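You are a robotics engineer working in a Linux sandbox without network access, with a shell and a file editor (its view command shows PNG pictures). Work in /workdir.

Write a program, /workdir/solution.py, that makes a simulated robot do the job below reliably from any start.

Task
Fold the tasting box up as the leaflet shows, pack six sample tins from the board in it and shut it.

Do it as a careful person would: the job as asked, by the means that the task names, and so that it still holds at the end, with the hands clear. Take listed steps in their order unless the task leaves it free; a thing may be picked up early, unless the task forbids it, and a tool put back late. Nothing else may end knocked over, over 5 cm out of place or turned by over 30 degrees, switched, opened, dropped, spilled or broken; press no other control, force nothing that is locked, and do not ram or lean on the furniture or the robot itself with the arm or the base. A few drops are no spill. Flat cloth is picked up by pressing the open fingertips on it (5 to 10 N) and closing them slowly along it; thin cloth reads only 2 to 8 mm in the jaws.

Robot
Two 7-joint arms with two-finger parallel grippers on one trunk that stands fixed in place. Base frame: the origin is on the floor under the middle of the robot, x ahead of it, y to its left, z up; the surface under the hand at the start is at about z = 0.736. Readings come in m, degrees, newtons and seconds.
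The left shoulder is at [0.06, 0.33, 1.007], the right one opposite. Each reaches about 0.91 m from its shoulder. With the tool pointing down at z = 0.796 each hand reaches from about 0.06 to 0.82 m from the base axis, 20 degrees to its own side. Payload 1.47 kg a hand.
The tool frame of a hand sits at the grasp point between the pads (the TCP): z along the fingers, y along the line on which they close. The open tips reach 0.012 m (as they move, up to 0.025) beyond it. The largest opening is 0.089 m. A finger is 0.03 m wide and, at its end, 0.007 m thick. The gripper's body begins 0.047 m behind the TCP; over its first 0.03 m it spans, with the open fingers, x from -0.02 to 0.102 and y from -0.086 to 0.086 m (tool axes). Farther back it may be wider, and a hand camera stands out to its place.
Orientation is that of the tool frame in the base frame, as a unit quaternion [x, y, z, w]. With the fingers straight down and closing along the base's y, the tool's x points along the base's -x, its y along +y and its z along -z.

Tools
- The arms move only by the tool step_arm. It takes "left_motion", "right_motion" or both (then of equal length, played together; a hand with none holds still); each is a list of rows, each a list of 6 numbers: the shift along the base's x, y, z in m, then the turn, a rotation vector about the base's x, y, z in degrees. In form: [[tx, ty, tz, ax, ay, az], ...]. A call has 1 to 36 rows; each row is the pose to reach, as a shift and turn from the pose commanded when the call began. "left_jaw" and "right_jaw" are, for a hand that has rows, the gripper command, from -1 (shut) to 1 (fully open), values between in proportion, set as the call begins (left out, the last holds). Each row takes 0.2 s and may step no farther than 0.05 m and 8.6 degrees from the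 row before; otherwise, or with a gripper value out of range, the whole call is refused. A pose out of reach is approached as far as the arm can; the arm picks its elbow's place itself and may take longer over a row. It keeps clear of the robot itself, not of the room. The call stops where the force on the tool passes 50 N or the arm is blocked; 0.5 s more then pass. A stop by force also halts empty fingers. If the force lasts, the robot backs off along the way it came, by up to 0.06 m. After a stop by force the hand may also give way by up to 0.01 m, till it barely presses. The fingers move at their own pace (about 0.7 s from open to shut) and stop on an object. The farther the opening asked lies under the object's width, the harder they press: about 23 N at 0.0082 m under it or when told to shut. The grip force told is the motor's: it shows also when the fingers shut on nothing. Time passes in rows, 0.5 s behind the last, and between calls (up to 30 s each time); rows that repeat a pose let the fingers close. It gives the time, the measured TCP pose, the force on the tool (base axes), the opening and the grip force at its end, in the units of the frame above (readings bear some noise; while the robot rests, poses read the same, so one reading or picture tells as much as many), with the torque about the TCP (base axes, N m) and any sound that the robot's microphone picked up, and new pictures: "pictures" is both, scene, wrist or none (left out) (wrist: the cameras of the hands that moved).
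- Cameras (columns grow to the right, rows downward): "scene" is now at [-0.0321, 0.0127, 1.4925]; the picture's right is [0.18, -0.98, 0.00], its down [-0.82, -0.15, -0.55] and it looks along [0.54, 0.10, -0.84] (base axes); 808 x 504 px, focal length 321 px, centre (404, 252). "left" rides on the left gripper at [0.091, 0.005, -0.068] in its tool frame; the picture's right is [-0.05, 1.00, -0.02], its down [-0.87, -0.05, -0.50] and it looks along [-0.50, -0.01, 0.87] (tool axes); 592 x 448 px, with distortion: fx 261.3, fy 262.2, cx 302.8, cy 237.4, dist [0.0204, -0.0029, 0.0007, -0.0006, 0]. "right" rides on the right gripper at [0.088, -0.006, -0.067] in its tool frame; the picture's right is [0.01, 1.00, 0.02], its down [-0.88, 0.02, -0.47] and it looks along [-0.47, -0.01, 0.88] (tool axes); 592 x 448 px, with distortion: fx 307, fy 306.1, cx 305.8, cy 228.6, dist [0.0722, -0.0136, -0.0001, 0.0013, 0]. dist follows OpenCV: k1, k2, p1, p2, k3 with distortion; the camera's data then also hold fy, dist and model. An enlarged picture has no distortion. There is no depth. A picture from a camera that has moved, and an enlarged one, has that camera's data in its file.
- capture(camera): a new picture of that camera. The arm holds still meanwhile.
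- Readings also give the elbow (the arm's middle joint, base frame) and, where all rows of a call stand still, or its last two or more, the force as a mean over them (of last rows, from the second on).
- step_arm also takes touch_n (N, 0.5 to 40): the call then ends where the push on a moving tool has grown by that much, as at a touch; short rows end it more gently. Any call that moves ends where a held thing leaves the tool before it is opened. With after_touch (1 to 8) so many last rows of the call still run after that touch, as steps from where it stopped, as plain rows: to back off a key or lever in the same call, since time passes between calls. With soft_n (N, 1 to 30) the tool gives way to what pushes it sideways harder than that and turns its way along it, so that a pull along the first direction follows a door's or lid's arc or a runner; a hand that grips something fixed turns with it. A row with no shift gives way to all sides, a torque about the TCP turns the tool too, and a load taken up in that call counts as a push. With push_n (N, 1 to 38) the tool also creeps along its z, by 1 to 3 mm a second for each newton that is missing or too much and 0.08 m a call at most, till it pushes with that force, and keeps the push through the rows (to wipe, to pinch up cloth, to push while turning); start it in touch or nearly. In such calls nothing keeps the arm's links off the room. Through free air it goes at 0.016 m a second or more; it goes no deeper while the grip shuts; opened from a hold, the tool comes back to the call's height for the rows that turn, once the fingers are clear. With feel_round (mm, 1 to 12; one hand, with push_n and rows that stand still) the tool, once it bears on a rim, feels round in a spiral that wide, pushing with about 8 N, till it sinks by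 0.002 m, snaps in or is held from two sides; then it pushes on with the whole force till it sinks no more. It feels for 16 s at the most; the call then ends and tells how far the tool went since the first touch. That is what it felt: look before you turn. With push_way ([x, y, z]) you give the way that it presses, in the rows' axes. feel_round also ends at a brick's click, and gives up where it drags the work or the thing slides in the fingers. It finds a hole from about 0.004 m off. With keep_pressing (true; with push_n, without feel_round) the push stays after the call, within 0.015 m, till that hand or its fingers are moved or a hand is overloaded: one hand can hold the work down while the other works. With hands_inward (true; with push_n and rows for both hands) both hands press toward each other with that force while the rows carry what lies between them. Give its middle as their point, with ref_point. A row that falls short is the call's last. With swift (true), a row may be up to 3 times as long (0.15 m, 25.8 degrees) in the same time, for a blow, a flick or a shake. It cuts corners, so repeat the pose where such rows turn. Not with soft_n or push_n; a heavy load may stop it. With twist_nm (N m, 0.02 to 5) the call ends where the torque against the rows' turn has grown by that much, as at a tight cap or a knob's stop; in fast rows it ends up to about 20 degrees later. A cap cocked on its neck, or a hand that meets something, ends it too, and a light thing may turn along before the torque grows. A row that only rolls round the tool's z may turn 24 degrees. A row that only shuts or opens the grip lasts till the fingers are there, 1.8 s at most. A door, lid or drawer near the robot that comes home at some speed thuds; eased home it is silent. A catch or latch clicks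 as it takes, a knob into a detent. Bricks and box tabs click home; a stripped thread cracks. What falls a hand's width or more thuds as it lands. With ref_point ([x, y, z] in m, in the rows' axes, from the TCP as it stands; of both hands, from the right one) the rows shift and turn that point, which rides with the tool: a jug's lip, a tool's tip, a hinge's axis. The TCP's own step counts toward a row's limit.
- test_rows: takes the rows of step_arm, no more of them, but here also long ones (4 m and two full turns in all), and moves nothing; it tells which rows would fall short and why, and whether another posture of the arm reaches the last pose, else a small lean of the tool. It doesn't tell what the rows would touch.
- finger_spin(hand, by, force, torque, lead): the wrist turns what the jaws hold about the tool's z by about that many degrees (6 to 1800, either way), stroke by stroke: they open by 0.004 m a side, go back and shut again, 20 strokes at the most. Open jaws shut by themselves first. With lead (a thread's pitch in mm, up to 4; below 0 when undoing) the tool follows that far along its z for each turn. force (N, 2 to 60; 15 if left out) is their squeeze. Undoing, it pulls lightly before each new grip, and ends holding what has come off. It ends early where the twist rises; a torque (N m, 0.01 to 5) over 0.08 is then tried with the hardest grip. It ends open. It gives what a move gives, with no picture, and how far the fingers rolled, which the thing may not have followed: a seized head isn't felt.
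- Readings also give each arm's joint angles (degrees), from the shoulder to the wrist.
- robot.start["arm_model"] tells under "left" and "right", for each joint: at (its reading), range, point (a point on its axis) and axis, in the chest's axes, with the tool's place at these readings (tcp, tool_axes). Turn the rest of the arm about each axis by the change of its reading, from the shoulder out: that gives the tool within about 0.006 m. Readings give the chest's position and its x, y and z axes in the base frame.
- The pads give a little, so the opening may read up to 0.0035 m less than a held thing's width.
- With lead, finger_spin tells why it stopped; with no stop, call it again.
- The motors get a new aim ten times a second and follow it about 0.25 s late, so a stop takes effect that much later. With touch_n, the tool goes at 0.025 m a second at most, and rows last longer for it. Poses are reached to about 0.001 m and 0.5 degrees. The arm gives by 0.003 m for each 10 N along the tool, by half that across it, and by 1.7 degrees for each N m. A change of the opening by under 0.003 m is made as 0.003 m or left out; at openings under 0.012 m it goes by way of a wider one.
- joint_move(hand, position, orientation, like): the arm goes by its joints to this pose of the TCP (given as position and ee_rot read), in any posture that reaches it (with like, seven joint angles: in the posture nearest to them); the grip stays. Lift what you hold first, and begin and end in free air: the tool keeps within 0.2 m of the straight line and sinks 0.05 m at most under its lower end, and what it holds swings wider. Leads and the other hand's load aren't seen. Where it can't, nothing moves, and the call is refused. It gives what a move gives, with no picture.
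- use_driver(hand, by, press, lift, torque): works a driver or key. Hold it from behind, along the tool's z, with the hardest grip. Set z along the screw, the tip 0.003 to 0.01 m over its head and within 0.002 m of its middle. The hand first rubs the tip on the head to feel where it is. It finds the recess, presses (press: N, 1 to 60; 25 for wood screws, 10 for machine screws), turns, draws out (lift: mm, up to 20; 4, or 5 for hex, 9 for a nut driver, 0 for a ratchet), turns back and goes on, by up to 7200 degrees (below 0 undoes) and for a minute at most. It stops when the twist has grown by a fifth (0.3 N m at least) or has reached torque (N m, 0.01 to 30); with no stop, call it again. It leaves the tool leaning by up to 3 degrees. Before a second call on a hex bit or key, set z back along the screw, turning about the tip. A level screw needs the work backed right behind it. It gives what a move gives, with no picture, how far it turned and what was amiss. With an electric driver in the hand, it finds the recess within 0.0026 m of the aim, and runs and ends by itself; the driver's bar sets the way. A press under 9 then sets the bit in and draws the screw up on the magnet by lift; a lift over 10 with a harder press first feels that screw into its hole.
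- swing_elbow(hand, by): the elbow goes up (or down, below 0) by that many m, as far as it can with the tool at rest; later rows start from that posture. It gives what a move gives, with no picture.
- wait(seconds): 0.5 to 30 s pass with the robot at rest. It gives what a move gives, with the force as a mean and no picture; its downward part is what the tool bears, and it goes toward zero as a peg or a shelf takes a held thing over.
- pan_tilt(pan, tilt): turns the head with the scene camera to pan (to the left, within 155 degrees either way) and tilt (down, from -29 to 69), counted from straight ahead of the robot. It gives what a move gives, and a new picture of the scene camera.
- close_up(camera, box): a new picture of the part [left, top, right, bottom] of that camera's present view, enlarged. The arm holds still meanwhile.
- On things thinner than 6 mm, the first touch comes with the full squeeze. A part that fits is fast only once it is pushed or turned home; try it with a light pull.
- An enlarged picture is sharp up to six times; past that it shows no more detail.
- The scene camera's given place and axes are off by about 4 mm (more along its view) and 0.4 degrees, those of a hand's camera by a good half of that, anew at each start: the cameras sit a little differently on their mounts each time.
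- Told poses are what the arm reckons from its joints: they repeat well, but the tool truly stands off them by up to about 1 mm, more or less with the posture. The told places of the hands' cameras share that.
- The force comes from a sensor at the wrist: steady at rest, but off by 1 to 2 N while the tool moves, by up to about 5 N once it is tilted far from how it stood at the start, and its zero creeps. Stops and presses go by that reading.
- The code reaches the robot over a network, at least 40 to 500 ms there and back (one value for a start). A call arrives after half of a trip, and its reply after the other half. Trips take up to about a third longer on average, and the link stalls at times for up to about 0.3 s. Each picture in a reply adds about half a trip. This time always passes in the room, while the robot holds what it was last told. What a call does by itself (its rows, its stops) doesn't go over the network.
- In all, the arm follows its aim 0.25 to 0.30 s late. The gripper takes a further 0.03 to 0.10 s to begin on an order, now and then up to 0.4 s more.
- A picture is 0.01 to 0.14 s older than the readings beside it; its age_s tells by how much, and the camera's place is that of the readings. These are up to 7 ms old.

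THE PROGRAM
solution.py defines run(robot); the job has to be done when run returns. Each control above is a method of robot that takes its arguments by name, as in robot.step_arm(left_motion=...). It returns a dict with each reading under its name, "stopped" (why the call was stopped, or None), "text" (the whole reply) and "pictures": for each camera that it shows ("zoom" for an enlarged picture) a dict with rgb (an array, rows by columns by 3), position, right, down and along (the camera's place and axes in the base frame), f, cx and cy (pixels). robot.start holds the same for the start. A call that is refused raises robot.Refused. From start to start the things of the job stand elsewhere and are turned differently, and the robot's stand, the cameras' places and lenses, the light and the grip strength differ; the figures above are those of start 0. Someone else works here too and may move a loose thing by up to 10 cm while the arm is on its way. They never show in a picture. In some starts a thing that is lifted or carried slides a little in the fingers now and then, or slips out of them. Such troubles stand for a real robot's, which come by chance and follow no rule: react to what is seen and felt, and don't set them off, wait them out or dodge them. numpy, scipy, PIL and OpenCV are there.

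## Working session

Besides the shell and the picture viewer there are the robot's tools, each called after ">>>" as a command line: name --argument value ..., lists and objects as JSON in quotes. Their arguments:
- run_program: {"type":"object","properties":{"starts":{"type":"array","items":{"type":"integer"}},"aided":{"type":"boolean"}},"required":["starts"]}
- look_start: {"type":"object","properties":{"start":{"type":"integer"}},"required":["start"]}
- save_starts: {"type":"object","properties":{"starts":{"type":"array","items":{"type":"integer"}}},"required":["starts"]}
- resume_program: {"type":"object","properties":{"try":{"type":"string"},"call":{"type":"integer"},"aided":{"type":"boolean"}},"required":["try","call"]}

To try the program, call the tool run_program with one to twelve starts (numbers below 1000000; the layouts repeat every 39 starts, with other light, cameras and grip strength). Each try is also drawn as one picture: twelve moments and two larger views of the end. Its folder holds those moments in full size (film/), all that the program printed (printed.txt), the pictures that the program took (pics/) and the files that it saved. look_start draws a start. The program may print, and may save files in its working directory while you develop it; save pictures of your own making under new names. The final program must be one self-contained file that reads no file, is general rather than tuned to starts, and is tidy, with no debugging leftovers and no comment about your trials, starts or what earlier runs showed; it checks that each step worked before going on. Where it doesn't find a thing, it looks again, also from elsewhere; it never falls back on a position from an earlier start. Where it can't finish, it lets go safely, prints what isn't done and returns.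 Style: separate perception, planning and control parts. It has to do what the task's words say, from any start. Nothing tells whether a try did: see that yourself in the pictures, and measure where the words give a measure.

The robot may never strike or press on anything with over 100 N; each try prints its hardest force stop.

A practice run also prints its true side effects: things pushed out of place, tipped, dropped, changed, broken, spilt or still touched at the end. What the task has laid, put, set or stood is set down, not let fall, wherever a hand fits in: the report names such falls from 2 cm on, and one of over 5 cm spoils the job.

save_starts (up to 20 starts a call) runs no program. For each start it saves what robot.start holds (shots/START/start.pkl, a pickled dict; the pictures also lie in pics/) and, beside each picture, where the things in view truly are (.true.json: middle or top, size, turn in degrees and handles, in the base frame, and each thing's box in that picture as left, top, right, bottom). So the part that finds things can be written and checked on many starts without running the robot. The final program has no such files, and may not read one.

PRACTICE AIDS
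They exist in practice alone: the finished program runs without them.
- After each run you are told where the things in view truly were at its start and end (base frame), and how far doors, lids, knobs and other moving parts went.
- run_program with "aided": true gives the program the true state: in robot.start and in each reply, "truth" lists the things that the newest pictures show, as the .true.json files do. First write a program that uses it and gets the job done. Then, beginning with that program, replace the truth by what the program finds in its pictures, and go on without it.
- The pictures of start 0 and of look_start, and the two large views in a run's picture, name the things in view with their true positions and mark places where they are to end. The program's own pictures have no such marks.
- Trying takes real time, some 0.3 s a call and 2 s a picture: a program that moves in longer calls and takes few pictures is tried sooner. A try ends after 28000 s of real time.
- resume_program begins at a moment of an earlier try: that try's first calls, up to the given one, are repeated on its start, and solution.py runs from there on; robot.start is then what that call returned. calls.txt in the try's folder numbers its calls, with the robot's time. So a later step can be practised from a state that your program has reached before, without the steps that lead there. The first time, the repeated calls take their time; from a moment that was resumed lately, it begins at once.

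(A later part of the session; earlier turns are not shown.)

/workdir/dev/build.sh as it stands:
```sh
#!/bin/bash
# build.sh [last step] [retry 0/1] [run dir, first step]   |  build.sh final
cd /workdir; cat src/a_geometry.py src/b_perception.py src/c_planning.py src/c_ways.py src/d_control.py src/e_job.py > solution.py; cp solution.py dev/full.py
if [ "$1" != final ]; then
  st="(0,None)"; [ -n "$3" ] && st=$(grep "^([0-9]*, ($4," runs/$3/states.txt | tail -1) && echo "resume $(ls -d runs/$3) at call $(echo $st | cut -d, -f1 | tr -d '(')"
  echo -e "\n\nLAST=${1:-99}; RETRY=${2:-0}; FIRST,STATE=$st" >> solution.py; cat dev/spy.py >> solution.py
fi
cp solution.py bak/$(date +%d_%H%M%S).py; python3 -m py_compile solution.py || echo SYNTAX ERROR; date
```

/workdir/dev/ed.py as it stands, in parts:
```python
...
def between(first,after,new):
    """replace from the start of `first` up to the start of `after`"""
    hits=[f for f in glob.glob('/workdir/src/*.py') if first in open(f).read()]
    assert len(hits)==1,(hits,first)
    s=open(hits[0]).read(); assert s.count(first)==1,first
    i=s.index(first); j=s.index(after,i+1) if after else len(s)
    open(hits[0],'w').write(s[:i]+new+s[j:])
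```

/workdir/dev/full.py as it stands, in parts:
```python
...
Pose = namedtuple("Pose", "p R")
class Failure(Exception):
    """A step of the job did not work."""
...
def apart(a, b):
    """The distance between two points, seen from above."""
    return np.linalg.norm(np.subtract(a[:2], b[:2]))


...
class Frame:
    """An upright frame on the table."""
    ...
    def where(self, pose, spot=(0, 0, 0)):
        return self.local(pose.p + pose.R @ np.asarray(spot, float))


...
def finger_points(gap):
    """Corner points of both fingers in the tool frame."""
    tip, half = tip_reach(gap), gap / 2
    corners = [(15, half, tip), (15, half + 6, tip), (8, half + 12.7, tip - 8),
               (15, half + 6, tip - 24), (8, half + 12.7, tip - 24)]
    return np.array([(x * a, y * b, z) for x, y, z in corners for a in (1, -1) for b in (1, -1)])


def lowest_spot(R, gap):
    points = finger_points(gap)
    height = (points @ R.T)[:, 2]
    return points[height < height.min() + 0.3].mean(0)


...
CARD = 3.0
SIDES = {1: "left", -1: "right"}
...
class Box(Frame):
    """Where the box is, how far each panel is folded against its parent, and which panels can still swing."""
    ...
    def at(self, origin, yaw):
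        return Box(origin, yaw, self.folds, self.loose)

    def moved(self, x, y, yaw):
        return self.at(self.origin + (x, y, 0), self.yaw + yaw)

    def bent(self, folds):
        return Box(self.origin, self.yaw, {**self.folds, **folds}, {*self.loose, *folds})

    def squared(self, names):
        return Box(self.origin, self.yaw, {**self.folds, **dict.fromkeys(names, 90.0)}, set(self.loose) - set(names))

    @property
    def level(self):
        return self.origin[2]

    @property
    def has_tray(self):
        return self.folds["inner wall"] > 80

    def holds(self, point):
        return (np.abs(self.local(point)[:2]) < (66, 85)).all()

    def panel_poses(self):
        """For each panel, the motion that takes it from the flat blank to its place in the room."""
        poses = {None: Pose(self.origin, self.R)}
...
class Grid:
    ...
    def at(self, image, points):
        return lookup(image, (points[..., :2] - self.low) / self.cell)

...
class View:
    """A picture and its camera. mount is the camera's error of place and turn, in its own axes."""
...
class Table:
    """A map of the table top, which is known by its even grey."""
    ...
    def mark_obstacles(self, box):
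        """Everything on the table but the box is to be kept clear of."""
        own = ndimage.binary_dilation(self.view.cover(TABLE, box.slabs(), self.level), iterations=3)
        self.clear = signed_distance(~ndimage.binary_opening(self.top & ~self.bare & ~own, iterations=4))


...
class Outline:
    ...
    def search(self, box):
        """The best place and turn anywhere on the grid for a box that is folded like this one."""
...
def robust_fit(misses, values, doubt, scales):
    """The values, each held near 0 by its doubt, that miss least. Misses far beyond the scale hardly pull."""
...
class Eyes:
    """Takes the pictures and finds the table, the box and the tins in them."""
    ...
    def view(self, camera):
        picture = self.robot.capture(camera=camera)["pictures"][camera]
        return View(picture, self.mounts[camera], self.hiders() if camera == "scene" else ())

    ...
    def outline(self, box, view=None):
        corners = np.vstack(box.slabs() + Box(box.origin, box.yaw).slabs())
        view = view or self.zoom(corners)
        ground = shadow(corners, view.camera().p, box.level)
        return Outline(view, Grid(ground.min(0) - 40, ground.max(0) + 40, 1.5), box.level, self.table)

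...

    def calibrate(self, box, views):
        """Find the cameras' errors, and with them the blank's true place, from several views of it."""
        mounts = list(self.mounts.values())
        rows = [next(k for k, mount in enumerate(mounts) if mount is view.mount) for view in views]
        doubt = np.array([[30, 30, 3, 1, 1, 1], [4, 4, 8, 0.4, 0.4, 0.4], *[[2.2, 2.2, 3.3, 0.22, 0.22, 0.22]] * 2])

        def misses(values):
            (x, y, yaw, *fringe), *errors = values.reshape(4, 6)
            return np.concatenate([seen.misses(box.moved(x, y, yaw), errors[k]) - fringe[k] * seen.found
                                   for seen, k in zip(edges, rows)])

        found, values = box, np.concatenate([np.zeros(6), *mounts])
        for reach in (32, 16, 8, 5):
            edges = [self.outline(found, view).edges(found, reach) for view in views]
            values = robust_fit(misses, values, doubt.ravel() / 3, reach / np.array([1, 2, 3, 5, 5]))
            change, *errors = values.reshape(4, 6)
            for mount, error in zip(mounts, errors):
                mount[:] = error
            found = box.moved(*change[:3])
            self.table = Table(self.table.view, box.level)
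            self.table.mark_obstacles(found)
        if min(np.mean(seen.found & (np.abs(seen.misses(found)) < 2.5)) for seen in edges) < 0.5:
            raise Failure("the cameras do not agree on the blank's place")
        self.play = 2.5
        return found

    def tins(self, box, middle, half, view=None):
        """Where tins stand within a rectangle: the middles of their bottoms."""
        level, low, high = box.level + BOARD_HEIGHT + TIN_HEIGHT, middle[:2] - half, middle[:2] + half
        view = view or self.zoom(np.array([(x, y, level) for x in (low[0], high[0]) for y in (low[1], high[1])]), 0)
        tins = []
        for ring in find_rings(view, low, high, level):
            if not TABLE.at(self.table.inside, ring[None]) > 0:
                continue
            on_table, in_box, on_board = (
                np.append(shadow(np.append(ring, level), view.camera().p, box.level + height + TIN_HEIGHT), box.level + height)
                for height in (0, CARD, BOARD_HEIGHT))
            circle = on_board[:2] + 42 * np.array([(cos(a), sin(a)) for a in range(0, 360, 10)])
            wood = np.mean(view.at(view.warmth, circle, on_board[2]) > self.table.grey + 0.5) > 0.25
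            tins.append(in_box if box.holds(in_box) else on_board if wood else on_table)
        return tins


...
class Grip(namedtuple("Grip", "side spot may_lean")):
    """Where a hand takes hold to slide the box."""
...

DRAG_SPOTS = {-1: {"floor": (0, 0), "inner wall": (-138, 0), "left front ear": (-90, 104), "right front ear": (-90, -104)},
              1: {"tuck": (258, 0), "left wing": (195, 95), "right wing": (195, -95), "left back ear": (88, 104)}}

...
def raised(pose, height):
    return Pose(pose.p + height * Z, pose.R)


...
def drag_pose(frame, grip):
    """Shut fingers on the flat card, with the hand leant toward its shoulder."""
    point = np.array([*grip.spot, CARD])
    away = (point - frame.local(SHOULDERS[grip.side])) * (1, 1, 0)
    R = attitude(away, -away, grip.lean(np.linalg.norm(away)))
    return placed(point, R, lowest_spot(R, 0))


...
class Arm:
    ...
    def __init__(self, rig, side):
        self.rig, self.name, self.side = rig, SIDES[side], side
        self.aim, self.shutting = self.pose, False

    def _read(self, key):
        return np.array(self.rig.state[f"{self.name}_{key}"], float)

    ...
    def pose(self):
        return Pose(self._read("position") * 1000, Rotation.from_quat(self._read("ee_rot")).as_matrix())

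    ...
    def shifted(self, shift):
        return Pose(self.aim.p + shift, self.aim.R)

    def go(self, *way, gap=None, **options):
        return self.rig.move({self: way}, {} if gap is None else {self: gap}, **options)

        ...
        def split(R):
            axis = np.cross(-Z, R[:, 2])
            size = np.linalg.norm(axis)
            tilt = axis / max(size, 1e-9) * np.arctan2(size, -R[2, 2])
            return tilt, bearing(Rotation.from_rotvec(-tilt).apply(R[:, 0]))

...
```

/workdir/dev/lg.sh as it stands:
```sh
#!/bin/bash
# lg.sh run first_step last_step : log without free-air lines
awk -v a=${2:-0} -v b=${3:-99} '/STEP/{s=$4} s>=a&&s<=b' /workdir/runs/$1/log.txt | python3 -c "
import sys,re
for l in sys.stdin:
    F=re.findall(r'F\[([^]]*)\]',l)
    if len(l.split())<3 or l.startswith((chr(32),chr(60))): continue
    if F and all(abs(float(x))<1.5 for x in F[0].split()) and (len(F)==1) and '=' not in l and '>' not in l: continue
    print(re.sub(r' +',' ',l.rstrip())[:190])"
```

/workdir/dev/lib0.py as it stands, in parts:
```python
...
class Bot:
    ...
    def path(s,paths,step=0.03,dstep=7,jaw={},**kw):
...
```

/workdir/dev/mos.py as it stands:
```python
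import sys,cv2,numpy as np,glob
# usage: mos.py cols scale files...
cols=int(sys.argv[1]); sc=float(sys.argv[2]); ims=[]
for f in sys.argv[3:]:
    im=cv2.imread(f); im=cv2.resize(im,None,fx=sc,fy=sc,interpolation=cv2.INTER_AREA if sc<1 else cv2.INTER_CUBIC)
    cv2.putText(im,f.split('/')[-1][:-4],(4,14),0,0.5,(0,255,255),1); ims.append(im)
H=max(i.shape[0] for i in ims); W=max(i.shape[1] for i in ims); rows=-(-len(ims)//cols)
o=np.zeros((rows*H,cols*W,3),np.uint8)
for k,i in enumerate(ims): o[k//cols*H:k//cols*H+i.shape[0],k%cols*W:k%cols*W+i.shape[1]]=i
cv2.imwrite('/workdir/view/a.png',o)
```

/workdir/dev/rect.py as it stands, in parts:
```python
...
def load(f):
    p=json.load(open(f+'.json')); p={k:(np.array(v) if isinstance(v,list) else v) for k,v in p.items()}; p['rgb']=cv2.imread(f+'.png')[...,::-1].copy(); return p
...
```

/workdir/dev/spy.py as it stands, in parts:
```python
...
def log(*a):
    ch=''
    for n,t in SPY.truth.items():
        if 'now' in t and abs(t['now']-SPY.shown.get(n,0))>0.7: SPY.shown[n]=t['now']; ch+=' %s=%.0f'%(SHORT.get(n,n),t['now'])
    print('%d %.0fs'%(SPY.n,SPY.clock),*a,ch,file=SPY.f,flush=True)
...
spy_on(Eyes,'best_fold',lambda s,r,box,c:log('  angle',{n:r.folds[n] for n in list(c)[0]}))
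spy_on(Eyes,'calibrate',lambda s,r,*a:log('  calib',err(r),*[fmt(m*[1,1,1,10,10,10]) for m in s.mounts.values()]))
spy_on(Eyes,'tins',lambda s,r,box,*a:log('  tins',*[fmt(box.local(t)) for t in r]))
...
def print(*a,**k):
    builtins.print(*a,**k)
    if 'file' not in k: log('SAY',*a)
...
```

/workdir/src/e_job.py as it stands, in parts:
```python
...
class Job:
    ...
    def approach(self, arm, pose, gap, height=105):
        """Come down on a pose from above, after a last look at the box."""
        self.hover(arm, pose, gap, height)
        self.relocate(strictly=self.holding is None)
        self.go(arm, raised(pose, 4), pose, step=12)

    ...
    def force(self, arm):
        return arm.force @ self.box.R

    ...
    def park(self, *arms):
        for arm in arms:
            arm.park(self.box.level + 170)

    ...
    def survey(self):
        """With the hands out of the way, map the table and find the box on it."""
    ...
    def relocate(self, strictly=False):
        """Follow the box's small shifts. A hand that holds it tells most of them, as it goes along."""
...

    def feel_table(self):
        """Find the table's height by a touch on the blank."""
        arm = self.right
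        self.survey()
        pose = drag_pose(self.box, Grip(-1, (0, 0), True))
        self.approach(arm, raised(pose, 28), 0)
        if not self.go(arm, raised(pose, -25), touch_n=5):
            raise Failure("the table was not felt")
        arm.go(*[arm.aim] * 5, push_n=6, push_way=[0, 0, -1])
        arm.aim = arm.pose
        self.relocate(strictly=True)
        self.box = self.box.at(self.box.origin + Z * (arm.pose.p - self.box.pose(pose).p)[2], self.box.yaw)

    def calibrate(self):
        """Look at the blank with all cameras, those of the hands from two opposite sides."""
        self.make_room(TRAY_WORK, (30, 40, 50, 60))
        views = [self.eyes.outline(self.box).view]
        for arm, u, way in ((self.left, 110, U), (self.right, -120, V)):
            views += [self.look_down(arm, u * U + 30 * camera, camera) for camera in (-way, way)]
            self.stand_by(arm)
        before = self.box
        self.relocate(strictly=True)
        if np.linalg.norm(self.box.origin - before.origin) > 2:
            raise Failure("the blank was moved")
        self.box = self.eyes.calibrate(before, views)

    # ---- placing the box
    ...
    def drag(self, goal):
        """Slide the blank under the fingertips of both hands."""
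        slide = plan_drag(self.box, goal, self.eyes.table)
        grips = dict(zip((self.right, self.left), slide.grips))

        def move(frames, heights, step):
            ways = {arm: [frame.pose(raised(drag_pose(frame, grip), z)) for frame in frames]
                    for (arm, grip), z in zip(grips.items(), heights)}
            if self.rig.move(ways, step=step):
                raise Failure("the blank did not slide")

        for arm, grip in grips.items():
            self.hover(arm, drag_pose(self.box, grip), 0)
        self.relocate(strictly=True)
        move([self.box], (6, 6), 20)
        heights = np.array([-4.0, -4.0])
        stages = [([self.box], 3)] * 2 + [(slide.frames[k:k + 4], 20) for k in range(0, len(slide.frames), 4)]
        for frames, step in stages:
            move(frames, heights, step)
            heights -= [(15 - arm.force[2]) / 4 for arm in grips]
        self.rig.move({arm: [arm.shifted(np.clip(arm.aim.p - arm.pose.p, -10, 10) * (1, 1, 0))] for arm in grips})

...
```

```bash
cd /workdir && for d in runs/06[1-8]_* runs/05[89]_*; do [ -f $d/log.txt ] && grep -q "STEP 0" $d/log.txt && echo $(basename $d) $(awk '/STEP 1/{exit} {print}' $d/log.txt | grep -A1 "as much as" | sed 's/>.*//' | tr -s ' ' | cut -d' ' -f3- | tr '\n' ' ') $(grep "fit" $d/log.txt | head -1 | sed 's/.*err//' | cut -d' ' -f3) $(grep calib\ err $d/log.txt | tail -1| sed 's/.*calib //; s/\].*/]/'); done; grep -c . runs/068_start12/log.txt; python3 -c "
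import json
for t in json.load(open('shots/12/pics/000_scene.true.json'))['things'] if isinstance(json.load(open('shots/12/pics/000_scene.true.json')),dict) else json.load(open('shots/12/pics/000_scene.true.json')):
    if t['name'] in('tasting box','board'): print(t)"; ls shots/12 shots/12/*
```

```text
066_start42 R[13.7 5.5 4.0] F[0.1 0.3 0.7] g0 R[14.0 5.6 3.8] F[-2.6 -0.9 6.3] g0 3.0 err[-0.2 -0.8 -0.3 -0.0]
066_start44 R[14.4 -3.6 6.4] F[-0.1 -0.0 1.1] g0 R[14.7 -3.8 6.2] F[-2.4 0.7 5.8] g0 1.0 err[-0.3 -1.2 -0.0 -0.2]
066_start45 R[7.3 -11.7 5.2] F[0.3 -0.2 0.6] g0 R[7.7 -12.2 5.1] F[-1.1 0.6 5.5] g0 4.0 err[-1.3 -0.0 0.1 -0.0]
066_start50 R[0.4 -15.5 14.6] F[-0.1 -0.5 0.2] g0 R[0.6 -15.3 14.4] F[-0.9 0.1 5.1] g0 -4.0 err[0.8 -1.9 0.4 -0.0]
066_start53 R[9.0 9.4 10.3] F[-0.6 0.1 0.1] g0 R[9.6 10.2 10.3] F[-1.8 -1.3 5.7] g0 1.0 err[-0.5 -0.5 -0.1 -0.4]
066_start60 R[7.1 12.2 5.5] F[0.2 -0.0 0.6] g0 R[7.7 12.8 5.4] F[-0.3 -0.5 4.7] g0 5.0 err[0.0 -1.2 -0.1 0.1]
066_start70 R[8.8 9.8 18.4] F[-0.7 -0.2 0.0] g0 R[9.2 10.6 18.3] F[-2.4 -2.0 6.1] g0 -6.0 err[-3.7 -10.9 1.5 -0.2]
066_start72 R[3.4 12.7 7.8] F[0.4 -0.0 0.6] g0 R[3.6 12.9 7.6] F[-0.1 -2.3 5.6] g0 4.0 err[-0.3 -1.1 0.7 -0.2]
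068_start0 R[4.4 12.2 7.7] F[-0.2 0.3 0.5] g0 R[5.2 13.1 7.3] F[-0.9 -2.3 6.3] g0 2.0 err[-0.4 -1.4 -0.9 -0.2]
068_start10 R[4.5 13.6 3.0] F[0.9 0.8 -0.2] g0 R[4.7 14.1 2.9] F[-0.7 -1.9 6.7] g0 5.0 err[0.5 -1.1 -0.7 -0.4]
068_start12 R[6.2 -13.2 9.9] F[0.6 0.2 0.2] g0 R[6.6 -13.5 9.6] F[-1.1 1.5 6.4] g0 -4.0 err[-0.9 -1.4 -3.0 -0.7]
068_start13 R[9.2 10.1 19.4] F[0.0 0.0 1.0] g0 R[9.1 10.6 19.2] F[-0.8 -1.7 6.0] g0 -11.0 err[-0.8 -0.6 0.1 -0.2]
068_start70 R[8.1 10.3 18.7] F[-0.4 0.3 -0.4] g0 R[9.0 11.0 18.5] F[-1.8 -0.9 5.5] g0 -6.0 err[0.0 -1.1 1.6 0.1]
068_start72 R[3.2 12.4 7.8] F[1.0 -0.6 0.6] g0 R[3.1 13.1 7.6] F[0.0 -2.1 6.4] g0 4.0 err[-1.0 -1.6 0.7 -0.1]
068_start8 R[7.6 -13.1 15.6] F[-0.2 0.4 0.4] g0 R[7.8 -13.4 15.3] F[-0.6 2.4 6.0] g0 -10.0 err[0.3 -1.3 -0.2 -0.5]
068_start9 R[12.0 -3.1 4.9] F[-0.6 0.1 1.1] g0 R[12.6 -3.5 4.6] F[-2.0 2.2 6.0] g0 6.0 err[-0.2 -0.1 -0.6 -0.4]
058_start1 R[14.1 -5.0 4.5] F[0.1 0.7 0.2] g0 R[14.0 -5.0 4.4] F[-1.9 0.9 6.6] g0 2.0 err[-0.9 -1.9 -1.8 -0.3]
058_start20 R[1.2 -13.9 8.2] F[0.0 -0.1 0.6] g0 R[1.1 -14.1 8.0] F[-0.1 0.7 5.1] g0 3.0 err[0.0 -0.0 0.9 0.6]
058_start4 R[0.0 -14.6 18.7] F[0.0 0.4 -0.3] g0 R[0.2 -15.5 18.8] F[0.0 2.8 6.3] g0 -11.0 err[0.4 -1.1 -0.5 -0.3]
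058_start7 R[13.0 -6.1 4.1] F[-0.1 -0.7 0.2] g0 R[13.5 -6.4 3.9] F[-1.1 0.6 5.7] g0 5.0 err[0.1 -0.5 -0.6 -0.4]
059_start11 R[1.7 -13.1 13.5] F[-0.6 -0.0 0.7] g0 R[1.9 -13.8 13.4] F[-0.6 0.8 5.1] g0 -4.0 err[0.0 -1.4 -0.7 0.3]
059_start2 R[8.6 10.7 12.8] F[-0.2 0.1 1.1] g0 R[8.9 11.2 12.7] F[-1.1 -1.3 6.0] g0 -4.0 err[-0.7 0.2 -0.7 -0.3]
059_start26 R[2.2 -14.7 6.5] F[0.4 -0.7 0.8] g0 R[2.1 -15.1 6.3] F[-0.0 1.6 5.9] g0 4.0 err[1.2 -1.5 0.1 0.2]
059_start3 R[12.5 5.7 3.1] F[-0.1 -0.0 1.0] g0 R[12.7 5.6 2.9] F[-1.8 -0.3 5.9] g0 3.0 err[0.4 -1.1 -1.0 0.2]
059_start31 R[8.9 8.8 17.5] F[-0.1 0.4 1.6] g0 R[9.6 9.6 17.3] F[-1.5 -1.1 5.8] g0 -6.0 err[-0.4 0.5 0.3 -0.5]
059_start37 R[2.5 14.3 6.8] F[-0.2 0.0 0.4] g0 R[2.6 14.7 6.5] F[-0.3 -0.4 5.4] g0 1.0 err[0.6 -1.8 -0.6 -0.4]
174
{'name': 'tasting box', 'centre': [0.536, 0.142, 0.744], 'size': [0.173, 0.138, 0.003], 'yaw': 18.0, 'tilt': 0, 'foot_top_z': [0.742, 0.745], 'box': [364, 207, 422, 264]}
{'name': 'board', 'centre': [0.508, -0.115, 0.747], 'size': [0.14, 0.234, 0.009], 'yaw': -90.0, 'tilt': 0, 'foot_top_z': [0.742, 0.752], 'box': [456, 216, 515, 298]}
shots/12/start.pkl

shots/12:
pics
start.pkl

shots/12/pics:
000_left.json
000_left.png
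000_left.true.json
000_right.json
000_right.png
000_right.true.json
000_scene.json
000_scene.png
000_scene.true.json
```

```bash
cd /workdir && cat > dev/zs.py <<'E'
import sys,glob,pickle,re
sys.path.insert(0,'dev')
from full import *
import ast
for d in sorted(glob.glob('runs/06[68]_*')+glob.glob('runs/059_*')):
    try: D=pickle.load(open(d+'/moves.pkl','rb'))
    except: continue
    st=[ast.literal_eval(l) for l in open(d+'/states.txt')]
    if len(st)<2: continue
    level=st[1][1][1][2]
    out={1:[],-1:[]}; last={1:None,-1:None}
    for m in D:
        p,R=m['pose']; pts=p+finger_points(m['gap'])@R.T; z=pts[:,2].min()-level
        F=m['F'][2]
        if F>2 and z<9:
            kind='e' if 56<m['gap']<63 and abs(m['F'][0])+abs(m['F'][1])<F*0.8 else 'd' if m['gap']<1 and F<20 else None
            if kind and (last[m['side']] is None or m['n']-last[m['side']]>5):
                out[m['side']].append('%s%.1f'%(kind,z-(3 if kind=='d' else 0)))
            if kind: last[m['side']]=m['n']
    print(d[5:],'L',*out[1],'| R',*out[-1])
E
python3 dev/zs.py
```

```text
059_start11 L d0.2 d0.2 e0.8 e0.8 e0.4 e0.6 | R d-0.0 d-0.1 d-0.2
059_start2 L d0.9 e1.0 e1.0 e1.1 e1.0 e1.0 | R d-0.0 d0.1 e0.3
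059_start26 L d-0.2 d-0.4 d-0.4 e0.2 e0.0 e0.1 | R d-0.0 d-0.1 d0.1 d-0.2 d-0.5
059_start3 L d1.1 e1.2 e1.6 d0.1 d0.4 | R d-0.0 d0.0 e0.5
059_start31 L d0.3 d0.2 e0.4 | R d-0.0 d-0.1 d-0.3
059_start37 L d0.4 d0.4 e0.7 e0.5 e0.6 e0.6 e0.9 | R d-0.0 d0.3 d0.0 e0.6
066_start42 L d-0.2 e0.2 e0.2 | R d-0.0 d-0.3
066_start44 L d-0.3 e-0.2 e-0.1 | R d-0.0 d-0.1 e0.1
066_start45 L d-0.3 d-0.0 e0.1 e0.3 e0.4 | R d-0.0 d-0.4 d-0.4 e0.3
066_start50 L d-1.3 d-1.1 d-1.1 | R d-0.0 d-0.2 d-0.2 d-0.3 e0.0
066_start53 L d-0.3 d-0.4 e0.0 e-0.2 | R d0.0 d-0.1 d0.0
066_start60 L d0.2 d-0.0 d0.1 e0.1 e0.5 e0.4 | R d-0.0 d-0.1 d-0.2 d-0.1 e0.3
066_start70 L d-1.8 d-1.7 | R d-0.0 d-0.2 d-0.2
066_start72 L d-1.0 d-0.8 d-0.8 e-0.4 d-1.0 d-0.9 d-1.1 d-1.0 d-0.8 d-0.9 | R d-0.0 d-0.3 d-0.2 d-0.3 d-0.2 d-0.2 d-0.1 d-0.0 d0.1 d0.1
068_start0 L d0.3 d0.1 e0.5 e0.5 e0.6 e0.8 e0.6 e0.8 | R d-0.0 d0.1 d-0.2
068_start10 L d0.5 d0.4 e0.7 e0.6 e0.7 e0.5 e0.7 | R d-0.0 d-0.0 d-0.1
068_start12 L d2.9 d2.7 e3.4 e3.5 d3.0 | R d-0.0 d0.3 d0.3 d0.3
068_start13 L d0.1 e0.3 e0.3 e0.5 | R d-0.0 d-0.2 e0.3 d-0.3
068_start70 L d-2.0 d-1.9 | R d-0.0 d-0.4 d-0.3
068_start72 L d-1.0 d-0.8 d-0.9 e-0.7 | R d-0.0 d-0.3 d0.0 d-0.2
068_start8 L e0.7 e0.7 e0.9 e0.6 e0.9 | R d-0.1
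068_start9 L d0.2 e0.7 e0.6 e0.9 e0.7 e0.8 | R d-0.0 d0.4
```

```bash
cd /workdir && dev/lg.sh 068_start10 1 1 | cut -c1-130 | head -30; dev/lg.sh 068_start72 1 1 | cut -c1-130 | head -30
```

```text
12 21s STEP 1 calibrate
17 27s fit [485.8 181.1 -18.6] q1.00 err[-12.2 1.1 -0.7 -0.6]
20 34s fit [489.7 179.2 -18.6] q1.00 err[-8.3 -0.8 -0.7 -0.6]
21 36s L[209.5 95.4 14.0] F[-0.4 -0.1 -0.1] g0 R[-85.8 -90.8 11.2] F[0.5 0.1 -0.3] g0
22 38s L[210.4 96.1 9.1] F[-3.5 -0.6 6.6] g0 R[-86.2 -89.4 5.8] F[0.3 -2.0 6.6] g0
23 39s L[210.4 96.1 9.0] F[-3.2 -0.9 8.8] g0 R[-86.2 -89.5 5.7] F[-0.8 -4.0 10.8] g0
24 41s L[187.5 126.5 8.7] F[2.5 -3.0 8.5] g0 R[-68.8 -105.4 5.4] F[-2.8 2.4 9.8] g0
25 42s L[149.7 162.3 8.1] F[4.1 -2.7 10.8] g0 R[-33.5 -125.7 5.4] F[-4.5 2.0 12.8] g0
26 44s L[100.1 186.9 7.1] F[5.3 -0.9 12.0] g0 R[3.9 -136.6 5.3] F[-6.2 -0.3 16.4] g0
27 46s L[46.3 196.8 5.7] F[6.2 -0.2 13.9] g0 R[42.7 -138.8 5.9] F[-5.4 -1.1 13.9] g0
28 47s L[-11.2 191.4 4.2] F[6.5 1.4 15.7] g0 R[77.3 -131.7 5.9] F[-4.7 -2.4 13.9] g0
29 49s L[-71.7 168.1 3.6] F[-0.9 -0.8 2.0] g0 R[101.4 -123.2 4.3] F[0.7 0.4 -0.4] g0 > stopped in row 6 (right hand): the force on
29 49s SAY the blank did not slide; trying again
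37 59s fit [444.0 164.6 54.3] q1.00 err[-11.0 -1.4 -0.7 0.3]
40 66s fit [445.7 162.9 54.6] q1.00 err[-9.3 -3.1 -0.7 0.6]
41 69s L[267.0 -11.3 12.1] F[-0.1 0.1 0.0] g0 R[-123.9 0.7 10.0] F[0.2 -0.2 -0.6] g0
42 70s L[268.3 -11.7 6.2] F[-1.2 1.6 7.0] g0 R[-123.4 0.9 4.4] F[-3.1 -0.1 7.8] g0
43 71s L[268.3 -11.7 6.1] F[-1.9 2.7 9.9] g0 R[-123.3 0.9 4.3] F[-6.0 -0.4 13.6] g0
44 73s L[274.0 1.1 6.0] F[1.2 -3.8 7.9] g0 R[-112.9 -33.1 4.8] F[-0.7 4.8 10.8] g0
45 75s L[254.5 47.1 5.1] F[3.0 -4.7 11.6] g0 R[-107.2 -87.0 5.0] F[-2.2 4.7 13.0] g0
46 76s L[239.2 68.4 4.4] F[3.5 -4.7 13.7] g0 R[-102.0 -112.3 5.4] F[-2.1 5.7 13.6] g0
47 77s L[233.3 75.1 4.3] F[3.8 -5.2 13.8] g0 R[-101.6 -117.4 5.2] F[0.2 5.7 12.5] g0
55 86s fit [473.0 146.6 77.6] q1.00 err[-10.0 -1.4 -0.7 -0.4]
71 110s fit [473.0 146.5 77.6] q1.00 err[-10.0 -1.5 -0.7 -0.4]
71 110s calib err[0.5 -1.1 -0.7 -0.4] [-0.4 -1.2 -1.7 3.7 2.2 0.2] [1.3 -1.9 1.4 1.3 -0.7 1.7] [1.2 -2.0 -7.1 0.9 -0.0 0.2]
11 20s STEP 1 calibrate
16 27s fit [571.4 239.3 -22.8] q0.91 err[-12.6 -4.7 0.7 0.2]
19 36s fit [576.1 235.6 -22.9] q1.00 err[-7.9 -8.4 0.7 0.1]
20 39s L[207.5 96.8 15.0] F[0.2 0.3 -0.3] g0 R[-87.5 -90.5 13.9] F[0.1 -0.3 -0.1] g0
21 40s L[208.3 97.2 9.4] F[-1.4 -0.1 4.0] g0 R[-87.2 -89.5 8.0] F[-1.3 -3.5 6.9] g0
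22 42s L[208.7 97.2 9.3] F[-3.0 -0.2 7.3] g0 R[-87.1 -89.1 7.9] F[-1.1 -4.4 9.6] g0
23 43s L[180.6 131.2 9.1] F[2.6 -2.3 7.6] g0 R[-75.0 -102.5 7.9] F[-2.3 2.9 8.4] g0
24 45s L[136.4 170.3 8.5] F[3.3 -2.3 9.4] g0 R[-44.5 -120.2 7.7] F[-3.7 1.4 11.4] g0
25 46s L[83.0 197.1 7.4] F[5.6 -0.8 11.4] g0 R[-10.8 -127.8 7.9] F[-4.6 -0.3 13.0] g0
26 48s L[23.5 209.5 6.7] F[6.2 0.1 12.6] g0 R[24.0 -127.5 7.1] F[-2.7 -0.1 11.2] g0
27 50s L[6.4 211.1 6.9] F[0.1 1.1 -0.2] g0 R[34.2 -127.8 5.7] F[0.2 -0.3 0.3] g0 > stopped in row 3 (right hand): the force on the
27 50s SAY the blank did not slide; trying again
35 59s fit [535.9 251.8 28.0] q0.91 err[-13.1 -8.2 0.7 0.0]
37 67s L[269.5 -5.4 82.7] F[0.3 0.1 -1.5] g0
38 67s fit [538.2 249.7 28.3] q0.93 err[-10.8 -10.3 0.7 0.3]
39 69s L[270.9 -5.5 16.5] F[0.6 0.1 -0.2] g0 R[-125.4 7.1 14.0] F[-0.6 -0.5 -0.3] g0
40 71s L[270.9 -5.4 8.9] F[-0.2 0.5 2.5] g0 R[-124.6 7.1 7.9] F[-2.0 -1.4 6.0] g0
41 72s L[271.1 -5.5 8.7] F[-2.3 1.5 6.5] g0 R[-124.4 7.2 7.8] F[-2.9 -2.4 8.7] g0
42 74s L[302.5 -16.4 9.5] F[-1.2 -1.2 6.9] g0 R[-94.2 -7.7 8.4] F[-3.6 2.0 8.8] g0
43 75s L[280.8 47.5 8.7] F[1.8 -3.9 8.6] g0 R[-98.6 -44.5 7.8] F[-0.9 4.1 10.3] g0
44 77s L[241.5 110.3 7.2] F[4.0 -3.4 9.6] g0 R[-97.8 -78.5 7.4] F[-1.7 4.1 12.6] g0
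45 78s L[219.0 123.5 6.7] F[4.8 -0.4 12.9] g0 R[-101.2 -97.2 7.4] F[3.1 4.9 11.5] g0
46 79s L[212.0 123.5 6.5] F[5.5 -0.9 12.1] g0 R[-105.9 -104.5 7.4] F[2.9 4.0 10.8] g0
54 90s fit [541.5 230.1 55.7] q0.93 err[-11.5 -8.9 0.7 -0.3]
70 118s fit [541.1 229.8 55.7] q0.87 err[-11.9 -9.2 0.7 -0.3]
70 118s calib err[-1.0 -1.6 0.7 -0.1] [-1.3 -1.4 -5.5 3.1 -0.8 0.2] [0.6 2.4 4.0 1.1 -1.0 0.7] [1.0 0.4 0.2 0.4 -1.4 -0.6]
```

```bash
cd /workdir && cat > dev/slip.py <<'E'
import sys,glob,pickle,re
sys.path.insert(0,'dev')
from full import *
for d in sorted(glob.glob('runs/06[68]_*')+glob.glob('runs/059_*')):
    try: D=pickle.load(open(d+'/moves.pkl','rb'))
    except: continue
    fits=[]
    for l in open(d+'/log.txt'):
        m=re.match(r'(\d+) \d+s +fit \[(.*?)\] q(\S+) err\[(.*?)\]',l)
        if m and float(m[3])>0.7:
            a=np.array(m[2].split(),float); e=np.array(m[4].split(),float); fits.append((int(m[1]),Frame((a[0]-e[0],a[1]-e[1],0),a[2]-e[3])))
    byn={}
    for m in D: byn.setdefault(m['n'],{})[m['side']]=m
    ns=[n for n in sorted(byn) if len(byn[n])==2 and byn[n][1]['gap']<1 and byn[n][1]['F'][2]>2]
    groups=np.split(ns,np.where(np.diff(ns)>2)[0]+1)
    for g in groups:
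        if len(g)<3: continue
        f0=[f for n,f in fits if n<g[0]][-1]; f1=[f for n,f in fits if n>g[-1]]
        if not f1: continue
        f1=f1[0]; s=''
        for side in (1,-1):
            a,b=[f.where(Pose(*byn[n][side]['pose']),lowest_spot(byn[n][side]['pose'][1],0))[:2] for f,n in((f0,g[0]),(f1,g[-1]))]
            mu=np.median([np.linalg.norm(byn[n][side]['F'][:2])/byn[n][side]['F'][2] for n in g[2:]])
            s+='  %s(%4.0f %4.0f) slip(%3.0f %3.0f) mu%.2f'%('L' if side>0 else 'R',*a,*(b-a),mu)
        if abs(f1.yaw-f0.yaw)>8 or apart(f0.origin,f1.origin)>40: print(d[5:].ljust(12),'turn %4.0f shift %3.0f'%(f1.yaw-f0.yaw,apart(f0.origin,f1.origin)),s)
E
python3 dev/slip.py
```

```text
059_start11  turn  -10 shift  87   L( 262   -1) slip( 10  -1) mu0.42  R(-133   -4) slip(  7  21) mu0.49
059_start2   turn   64 shift  64   L( 267   -4) slip(-11  30) mu0.49  R( -84 -106) slip(  8 -11) mu0.38
059_start26  turn  -27 shift  82   L( 254    2) slip(  8  -0) mu0.43  R(-140    2) slip( 10  28) mu0.52
059_start3   turn   44 shift  42   L( 253    2) slip( -9  56) mu0.53  R(-142    4) slip(  3 -21) mu0.43
059_start31  turn   57 shift  76   L( 251    1) slip(-21  45) mu0.44  R( -97 -106) slip(  3 -15) mu0.37
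059_start31  turn    9 shift  23   L( 252    4) slip( -5   9) mu0.41  R(-145    5) slip( -4  -5) mu0.45
059_start37  turn   94 shift  57   L( 201   87) slip(-19  11) mu0.43  R( -86 -109) slip( 48 -54) mu0.45
059_start37  turn   12 shift  41   L( 249   -5) slip(  1   2) mu0.39  R(-150   -7) slip(  6 -21) mu0.51
066_start42  turn   44 shift  38   L( 259    1) slip(-10  60) mu0.51  R(-136    4) slip(  2 -20) mu0.38
066_start44  turn   18 shift  72   L( 252   -3) slip( -1  29) mu0.50  R(-143    3) slip(  3  -0) mu0.40
066_start45  turn  -24 shift 110   L( 263   -5) slip(  7 -14) mu0.43  R(-132   -6) slip(  9  35) mu0.49
066_start45  turn  -10 shift  21   L( 266   -3) slip( -1  -8) mu0.49  R(-129   -1) slip( -2   6) mu0.51
066_start50  turn  -11 shift  87   L( 253   -4) slip(  5 -18) mu0.48  R(-143   -4) slip(  8  23) mu0.49
066_start53  turn   58 shift  37   L( 260   -2) slip(-20  43) mu0.57  R( -89 -100) slip(  9 -23) mu0.50
066_start60  turn   36 shift  76   L( 249  -14) slip(-10  25) mu0.44  R(-101 -115) slip( 63 -114) mu0.52
066_start60  turn   19 shift  73   L( 242   -9) slip( -7  15) mu0.43  R(-108 -106) slip(  7 -25) mu0.41
066_start70  turn   57 shift  82   L( 248  -10) slip(-26  51) mu0.43  R(-100 -111) slip(  0 -13) mu0.43
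066_start72  turn   64 shift  85   L( 189   84) slip(-32  25) mu0.47  R( -96 -114) slip( 70 -65) mu0.41
066_start72  turn   19 shift  54   L( 241   -1) slip( -5  19) mu0.36  R(-106 -103) slip(  6 -10) mu0.43
066_start72  turn    3 shift  42   L( 256    0) slip( -8   9) mu0.46  R(-138   -2) slip( -9  -3) mu0.40
068_start0   turn   65 shift 116   L( 185   92) slip(-11   0) mu0.41  R(-102 -105) slip(152 -122) mu0.46
068_start0   turn   25 shift 124   L( 248    6) slip( -5  39) mu0.43  R(-148   12) slip(  4 -24) mu0.42
068_start10  turn   72 shift  45   L( 190   89) slip( 11 -30) mu0.45  R( -99 -106) slip( 14 -23) mu0.38
068_start10  turn   24 shift  33   L( 251    8) slip( -5  22) mu0.47  R(-146    6) slip(  2 -24) mu0.45
068_start12  turn  -21 shift  52   L( 250    1) slip(  6  17) mu0.40  R(-146    5) slip(  6  28) mu0.48
068_start13  turn   63 shift  40   L( 258   -4) slip(-12  73) mu0.44  R(-138   -1) slip(  3 -32) mu0.41
068_start70  turn   57 shift  75   L( 251   -4) slip(-24  48) mu0.41  R( -97 -110) slip(  1 -13) mu0.45
068_start70  turn    9 shift  24   L( 258    0) slip( -3  10) mu0.39  R(-137    0) slip( -2  -5) mu0.53
068_start72  turn   51 shift  38   L( 192   83) slip(-15   1) mu0.47  R( -95 -114) slip( 10 -23) mu0.35
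068_start72  turn   28 shift  21   L( 244   -2) slip( -9  41) mu0.46  R(-152   -4) slip( -4 -18) mu0.46
068_start9   turn   -7 shift  76   L( 266   -2) slip( -6   3) mu0.47  R(-132   -0) slip( -6   8) mu0.36
```

```bash
cd /workdir && dev/lg.sh 068_start72 10 10 | cut -c1-150; dev/lg.sh 068_start10 10 10 | cut -c1-150
```

```text
189 367s STEP 10 lock_front_wall
190 367s angle {'front wall': 41, 'rim': 6, 'inner wall': 15}
191 367s fit [555.3 233.3 62.3] q1.00 err[-0.7 -1.7 0.7 0.3]
193 375s R[-68.2 9.6 65.5] F[-2.6 -0.6 0.7] g52 fw=90 Rfe=90 top=9 in=27 Lfe=90
194 377s R[-53.4 9.5 49.9] F[-3.7 -0.6 3.9] g53 Rfe=91 top=24 in=46 Lfe=91
195 379s R[-55.7 9.7 36.0] F[-0.4 -0.2 4.0] g53 Rfe=92 top=50 in=57 Lfe=93
196 381s R[-51.7 11.0 6.3] F[1.5 0.8 1.4] g40 fw=87 Rfe=89 top=83 in=60 Lfe=89
197 387s L[40.1 0.5 3.7] F[1.1 0.7 34.4] g0 R[-51.7 10.4 5.7] F[1.4 1.4 1.0] g40
198 389s R[-63.5 9.8 3.2] F[7.8 -1.1 -0.1] g9 fw=90 top=70 in=111
199 390s R[-69.7 9.8 10.1] F[3.1 0.6 -1.8] g21 top=71 in=109
200 394s R[-66.1 11.1 4.9] F[-0.9 0.1 -0.1] g20 top=73 in=106
204 398s fit [555.6 233.4 62.4] q1.00 err[-0.4 -1.6 0.7 0.4]
206 403s R[-60.0 10.0 51.5] F[-5.6 2.1 11.5] g0 > heard: click, click top=80 in=99
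174 324s STEP 10 lock_front_wall
175 324s angle {'front wall': 41, 'rim': 6, 'inner wall': 15}
176 324s fit [484.5 145.2 77.1] q1.00 err[0.5 -1.8 -0.7 0.1]
177 327s L[40.1 -0.6 4.4] F[0.6 3.1 35.0] g0 R[-178.8 8.9 113.7] F[0.3 -0.2 -0.2] g52
178 331s R[-68.3 9.1 66.0] F[-0.7 -2.1 0.6] g52 Rfe=90 top=28 fw=90 in=7 Lfe=91
179 333s R[-52.6 9.6 49.7] F[0.5 -0.8 3.7] g53 Rfe=93 top=52 in=14 Lfe=93
180 335s R[-57.3 9.5 33.7] F[0.8 -0.9 3.0] g53 Rfe=89 top=93 fw=87 in=13 Lfe=89
181 337s R[-51.5 10.3 6.3] F[1.9 0.0 1.2] g40 top=96 fw=88 in=44
182 343s L[40.3 -0.7 4.4] F[0.3 2.4 34.8] g0 R[-51.2 10.2 6.6] F[2.2 0.3 1.0] g40 in=43
183 345s R[-65.0 10.1 4.7] F[0.2 1.3 -0.5] g9 top=71 fw=90 in=109
184 347s R[-69.6 11.8 10.7] F[0.5 0.0 0.0] g20 top=78 in=101
185 350s R[-65.4 11.2 4.9] F[0.1 -0.1 -0.6] g20 > heard: click, click top=81 in=98
189 354s fit [485.2 145.6 77.1] q1.00 err[1.2 -1.4 -0.7 0.1]
191 360s R[-60.0 10.3 51.4] F[-4.2 3.6 13.0] g0 top=86 in=94
```

```bash
cd /workdir && python3 - <<'E'
import sys
sys.path.insert(0,'dev'); from ed import *
between('    def calibrate(self, box, views):','    def tins(self','''    def calibrate(self, box, views):
        """Find the cameras' errors from several views of the blank. Gives its true place and the left arm's error."""
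        mounts = list(self.mounts.values())
        cameras = [next(k for k, mount in enumerate(mounts) if mount is view.mount) for view in views]
        doubt = np.array([[30, 30, 3], [1.3, 1.3, 0.01], [1, 1, 1], [4, 4, 8], [0.4] * 3, *[[2.2, 2.2, 3.3], [0.22] * 3] * 2])

        def misses(values):
            change, arm_error, fringe, *errors = np.split(values, [3, 6, 9, 15, 21])
            return [seen.misses(box.moved(*change + arm_error * (k == 1)), errors[k]) - fringe[k] * seen.found
                    for seen, k in zip(edges, cameras)]

        found, values = box, np.concatenate([np.zeros(9), *mounts])
        for reach in (32, 16, 8, 5):
            edges = [self.outline(found, view).edges(found, reach) for view in views]
            values = robust_fit(lambda v: np.concatenate(misses(v)), values, doubt.ravel() / 3, reach / np.array([1, 2, 3, 5, 5]))
            for mount, error in zip(mounts, values[9:].reshape(3, 6)):
                mount[:] = error
            found = box.moved(*values[:3])
            self.table = Table(self.table.view, box.level)
            self.table.mark_obstacles(found)
        if min(np.mean(seen.found & (np.abs(miss) < 2.5)) for seen, miss in zip(edges, misses(values))) < 0.5:
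            raise Failure("the cameras do not agree on the blank's place")
        self.play = 2.5
        return found, values[3:6]

''')
sub('''        self.rig, self.name, self.side = rig, SIDES[side], side
''','''        self.rig, self.name, self.side, self.error = rig, SIDES[side], side, np.zeros(3)
''')
sub('''Pose(self._read("position") * 1000, Rotation''','''Pose(self._read("position") * 1000 - self.error, Rotation''')
sub('''    def go(self, *way, gap=None, **options):
''','''    def correct(self, error):
        """Take a steady error out of the arm's readings."""
        self.error, self.aim = self.error + error, self.shifted(-error)

    def go(self, *way, gap=None, **options):
''')
sub('''    @property
    def laden(self):''','''    @property
    def tip_height(self):
        return self.pose.p[2] + (finger_points(self.gap) @ self.pose.R[2]).min()

    @property
    def laden(self):''')
between('    def feel_table(self):','    def calibrate(self):','''    def touch_level(self, arm):
        """The table's height, as this arm feels it through the blank."""
        pose = drag_pose(self.box, Grip(arm.side, (0, 0), True))
        self.approach(arm, raised(pose, 28), 0)
        if not self.go(arm, raised(pose, -25), touch_n=5):
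            raise Failure("the table was not felt")
        arm.go(*[arm.aim] * 5, push_n=6, push_way=[0, 0, -1])
        arm.aim, level = arm.pose, arm.tip_height - CARD
        self.relocate(strictly=True)
        self.park(arm)
        return level

    def feel_table(self):
        self.survey()
        self.box = self.box.at(np.append(self.box.origin[:2], self.touch_level(self.right)), self.box.yaw)
        self.survey()
        self.left.correct(Z * (self.touch_level(self.left) - self.box.level))

''')
sub('''        self.box = self.eyes.calibrate(before, views)
''','''        self.box, error = self.eyes.calibrate(before, views)
        self.left.correct(error)
''')
sub('''DRAG_SPOTS = {-1: {"floor": (0, 0), "inner wall": (-138, 0), "left front ear": (-90, 104), "right front ear": (-90, -104)},
              1: {"tuck": (258, 0), "left wing": (195, 95), "right wing": (195, -95), "left back ear": (88, 104)}}''',
'''DRAG_SPOTS = {-1: {"floor": (0, 0), "inner wall": (-138, 0), "left front ear": (-92, 78), "right front ear": (-92, -78)},
              1: {"tuck": (258, 0), "left wing": (203, 85), "right wing": (203, -85), "left back ear": (90, 85)}}''')
sub('''            heights -= [(15 - arm.force[2]) / 4 for arm in grips]
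''','''            if min(arm.tip_height for arm in grips) < self.box.level + CARD / 3:
                return
            heights -= [(15 - arm.force[2]) / 4 for arm in grips]
''')
E
sed -i "s/log('  calib',err(r),/log('  calib',err(r[0]),fmt(r[1]),/" dev/spy.py; dev/build.sh 99 1; cat dev/p4.py | head -50
```

```text
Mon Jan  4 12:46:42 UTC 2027
import sys; sys.path.insert(0,'dev')
from p1 import *
ims=[]
for s in (0,2,5,8,13,22,28,37):
    st=pickle.load(open(f'shots/{s}/start.pkl','rb'))
    T=[t for c in ('scene','left','right') for t in json.load(open(f'shots/{s}/pics/000_{c}.true.json'))['things'] if t['name']=='sample tin']
    c=np.mean([t['centre'] for t in T],0)*1000; z=T[0]['foot_top_z'][1]*1000
    v=View(st['pictures']['right'],np.zeros(6)); g=Grid(c[:2]-(135,100),c[:2]+(135,100),0.7)
    im=np.stack([np.nan_to_num(v.at(v.picture['rgb'][...,k],g.points,z)) for k in (2,1,0)],-1)
    w=np.nan_to_num(v.at(v.white,g.points,z)); w=np.clip((w-np.median(w))*140+110,0,255)
    ims.append(np.vstack([im,np.dstack([w]*3)]).astype(np.uint8))
cv2.imwrite('view/a.png',np.vstack([np.hstack(ims[:4]),np.hstack(ims[4:])]))
```

```bash
cd /workdir && cat > dev/cal.py <<'E'
import sys,glob,pickle,re,os
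sys.path.insert(0,'dev')
from full import *
import rect
np.set_printoptions(suppress=True,precision=1,linewidth=170)
for d in sorted(glob.glob('runs/068_*')):
    pics=sorted(p[:-4] for p in glob.glob(d+'/pics/*.png'))
    k=[i for i,p in enumerate(pics) if p.endswith('left') and '000' not in p][0]
    sc=[p for p in pics[:k] if p.endswith('scene')][-1]
    n=int(re.search(r'(\d+) \S+ +calib err',open(d+'/log.txt').read())[1])
    F=[f for f in pickle.load(open(d+'/fits.pkl','rb')) if f['n']<=n]
    box=Box(*F[-1]['box']); hid=F[-2]['hiders']
    e=Eyes(None,None); e.table=Table(View(rect.load(sc),e.mounts['scene'],hid),box.level); e.table.mark_obstacles(box)
    views=[View(rect.load(pics[k-1]),e.mounts['scene'],hid)]+[View(rect.load(p),e.mounts[p.split('_')[-1]]) for p in pics[k:k+4]]
    b,er=e.calibrate(box,views)
    print(d,b.origin,round(b.yaw,1),er,e.mounts['left'],e.mounts['right'])
E
python3 dev/cal.py; python3 dev/p3.py 2>&1 | tail -5
```

```text
runs/068_start0 [498.5 193.2 736.1] 75.8 [-0.   0.5  0. ] [-1.3 -0.7  2.8  0.1 -0.1 -0. ] [-0.7  0.1 -2.6 -0.  -0.  -0. ]
runs/068_start10 [483.1 146.9 732.3] 77.8 [0.7 0.  0. ] [ 1.2 -1.9  1.4  0.1 -0.   0.1] [ 1.1 -2.  -6.9  0.1  0.  -0.1]
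runs/068_start12 [508.7 186.5 739. ] 86.4 [0.6 0.2 0. ] [ 1.5 -1.9  1.3  0.4  0.   0.1] [ 2.4 -0.1  4.1  0.   0.2 -0.1]
runs/068_start13 [474.  185.5 749.1] 69.8 [ 0.3 -0.1 -0. ] [ 1.4 -0.4 -0.5 -0.   0.1 -0. ] [ 0.7  1.2 -1.3 -0.1  0.   0. ]
runs/068_start70 [498.3 313.2 745.6] 59.1 [-0.3 -0.4 -0. ] [ 0.5  1.   0.6 -0.1  0.  -0.1] [ 0.6  0.1  0.3  0.  -0.  -0. ]
runs/068_start72 [552.4 238.6 734.7] 55.9 [-0.5 -1.6  0. ] [ 0.5  2.2  3.6  0.1 -0.1  0. ] [ 1.2  0.3 -1.5  0.  -0.1 -0.1]
runs/068_start8 [481.5  -9.2 747.8] 98.4 [-0.4 -0.1  0. ] [-0.5 -0.6  0.5  0.1 -0.1  0. ] [ 0.8  0.1 -2.9 -0.   0.1 -0. ]
runs/068_start9 [452.6 285.9 731.4] 75.7 [ 0.4 -0.  -0. ] [-1.1  0.3  1.  -0.1 -0.   0. ] [ 0.2 -0.2  0.9  0.  -0.1 -0. ]
           ~~~~~^^^
  File "/workdir/dev/p3.py", line 10, in world
    b,q=Outline(v,Grid(b.origin[:2]-330,b.origin[:2]+330,1.5),z,T).fit(b); T.mark_obstacles(b)
        ~~~~~~~~~~~~~~~~~~~~~~~~~~~~~~~~~~~~~~~~~~~~~~~~~~~~~~~~~~~~~~^^^
TypeError: Outline.fit() missing 2 required positional arguments: 'span' and 'play'
```

```bash
cd /workdir && python3 dev/mos.py 2 1 runs/066_start53/pics/514_zoom.png runs/058_start20/pics/433_zoom.png runs/058_start20/pics/430_right.png runs/058_start20/pics/435_right.png
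```

```text
(no output)
```

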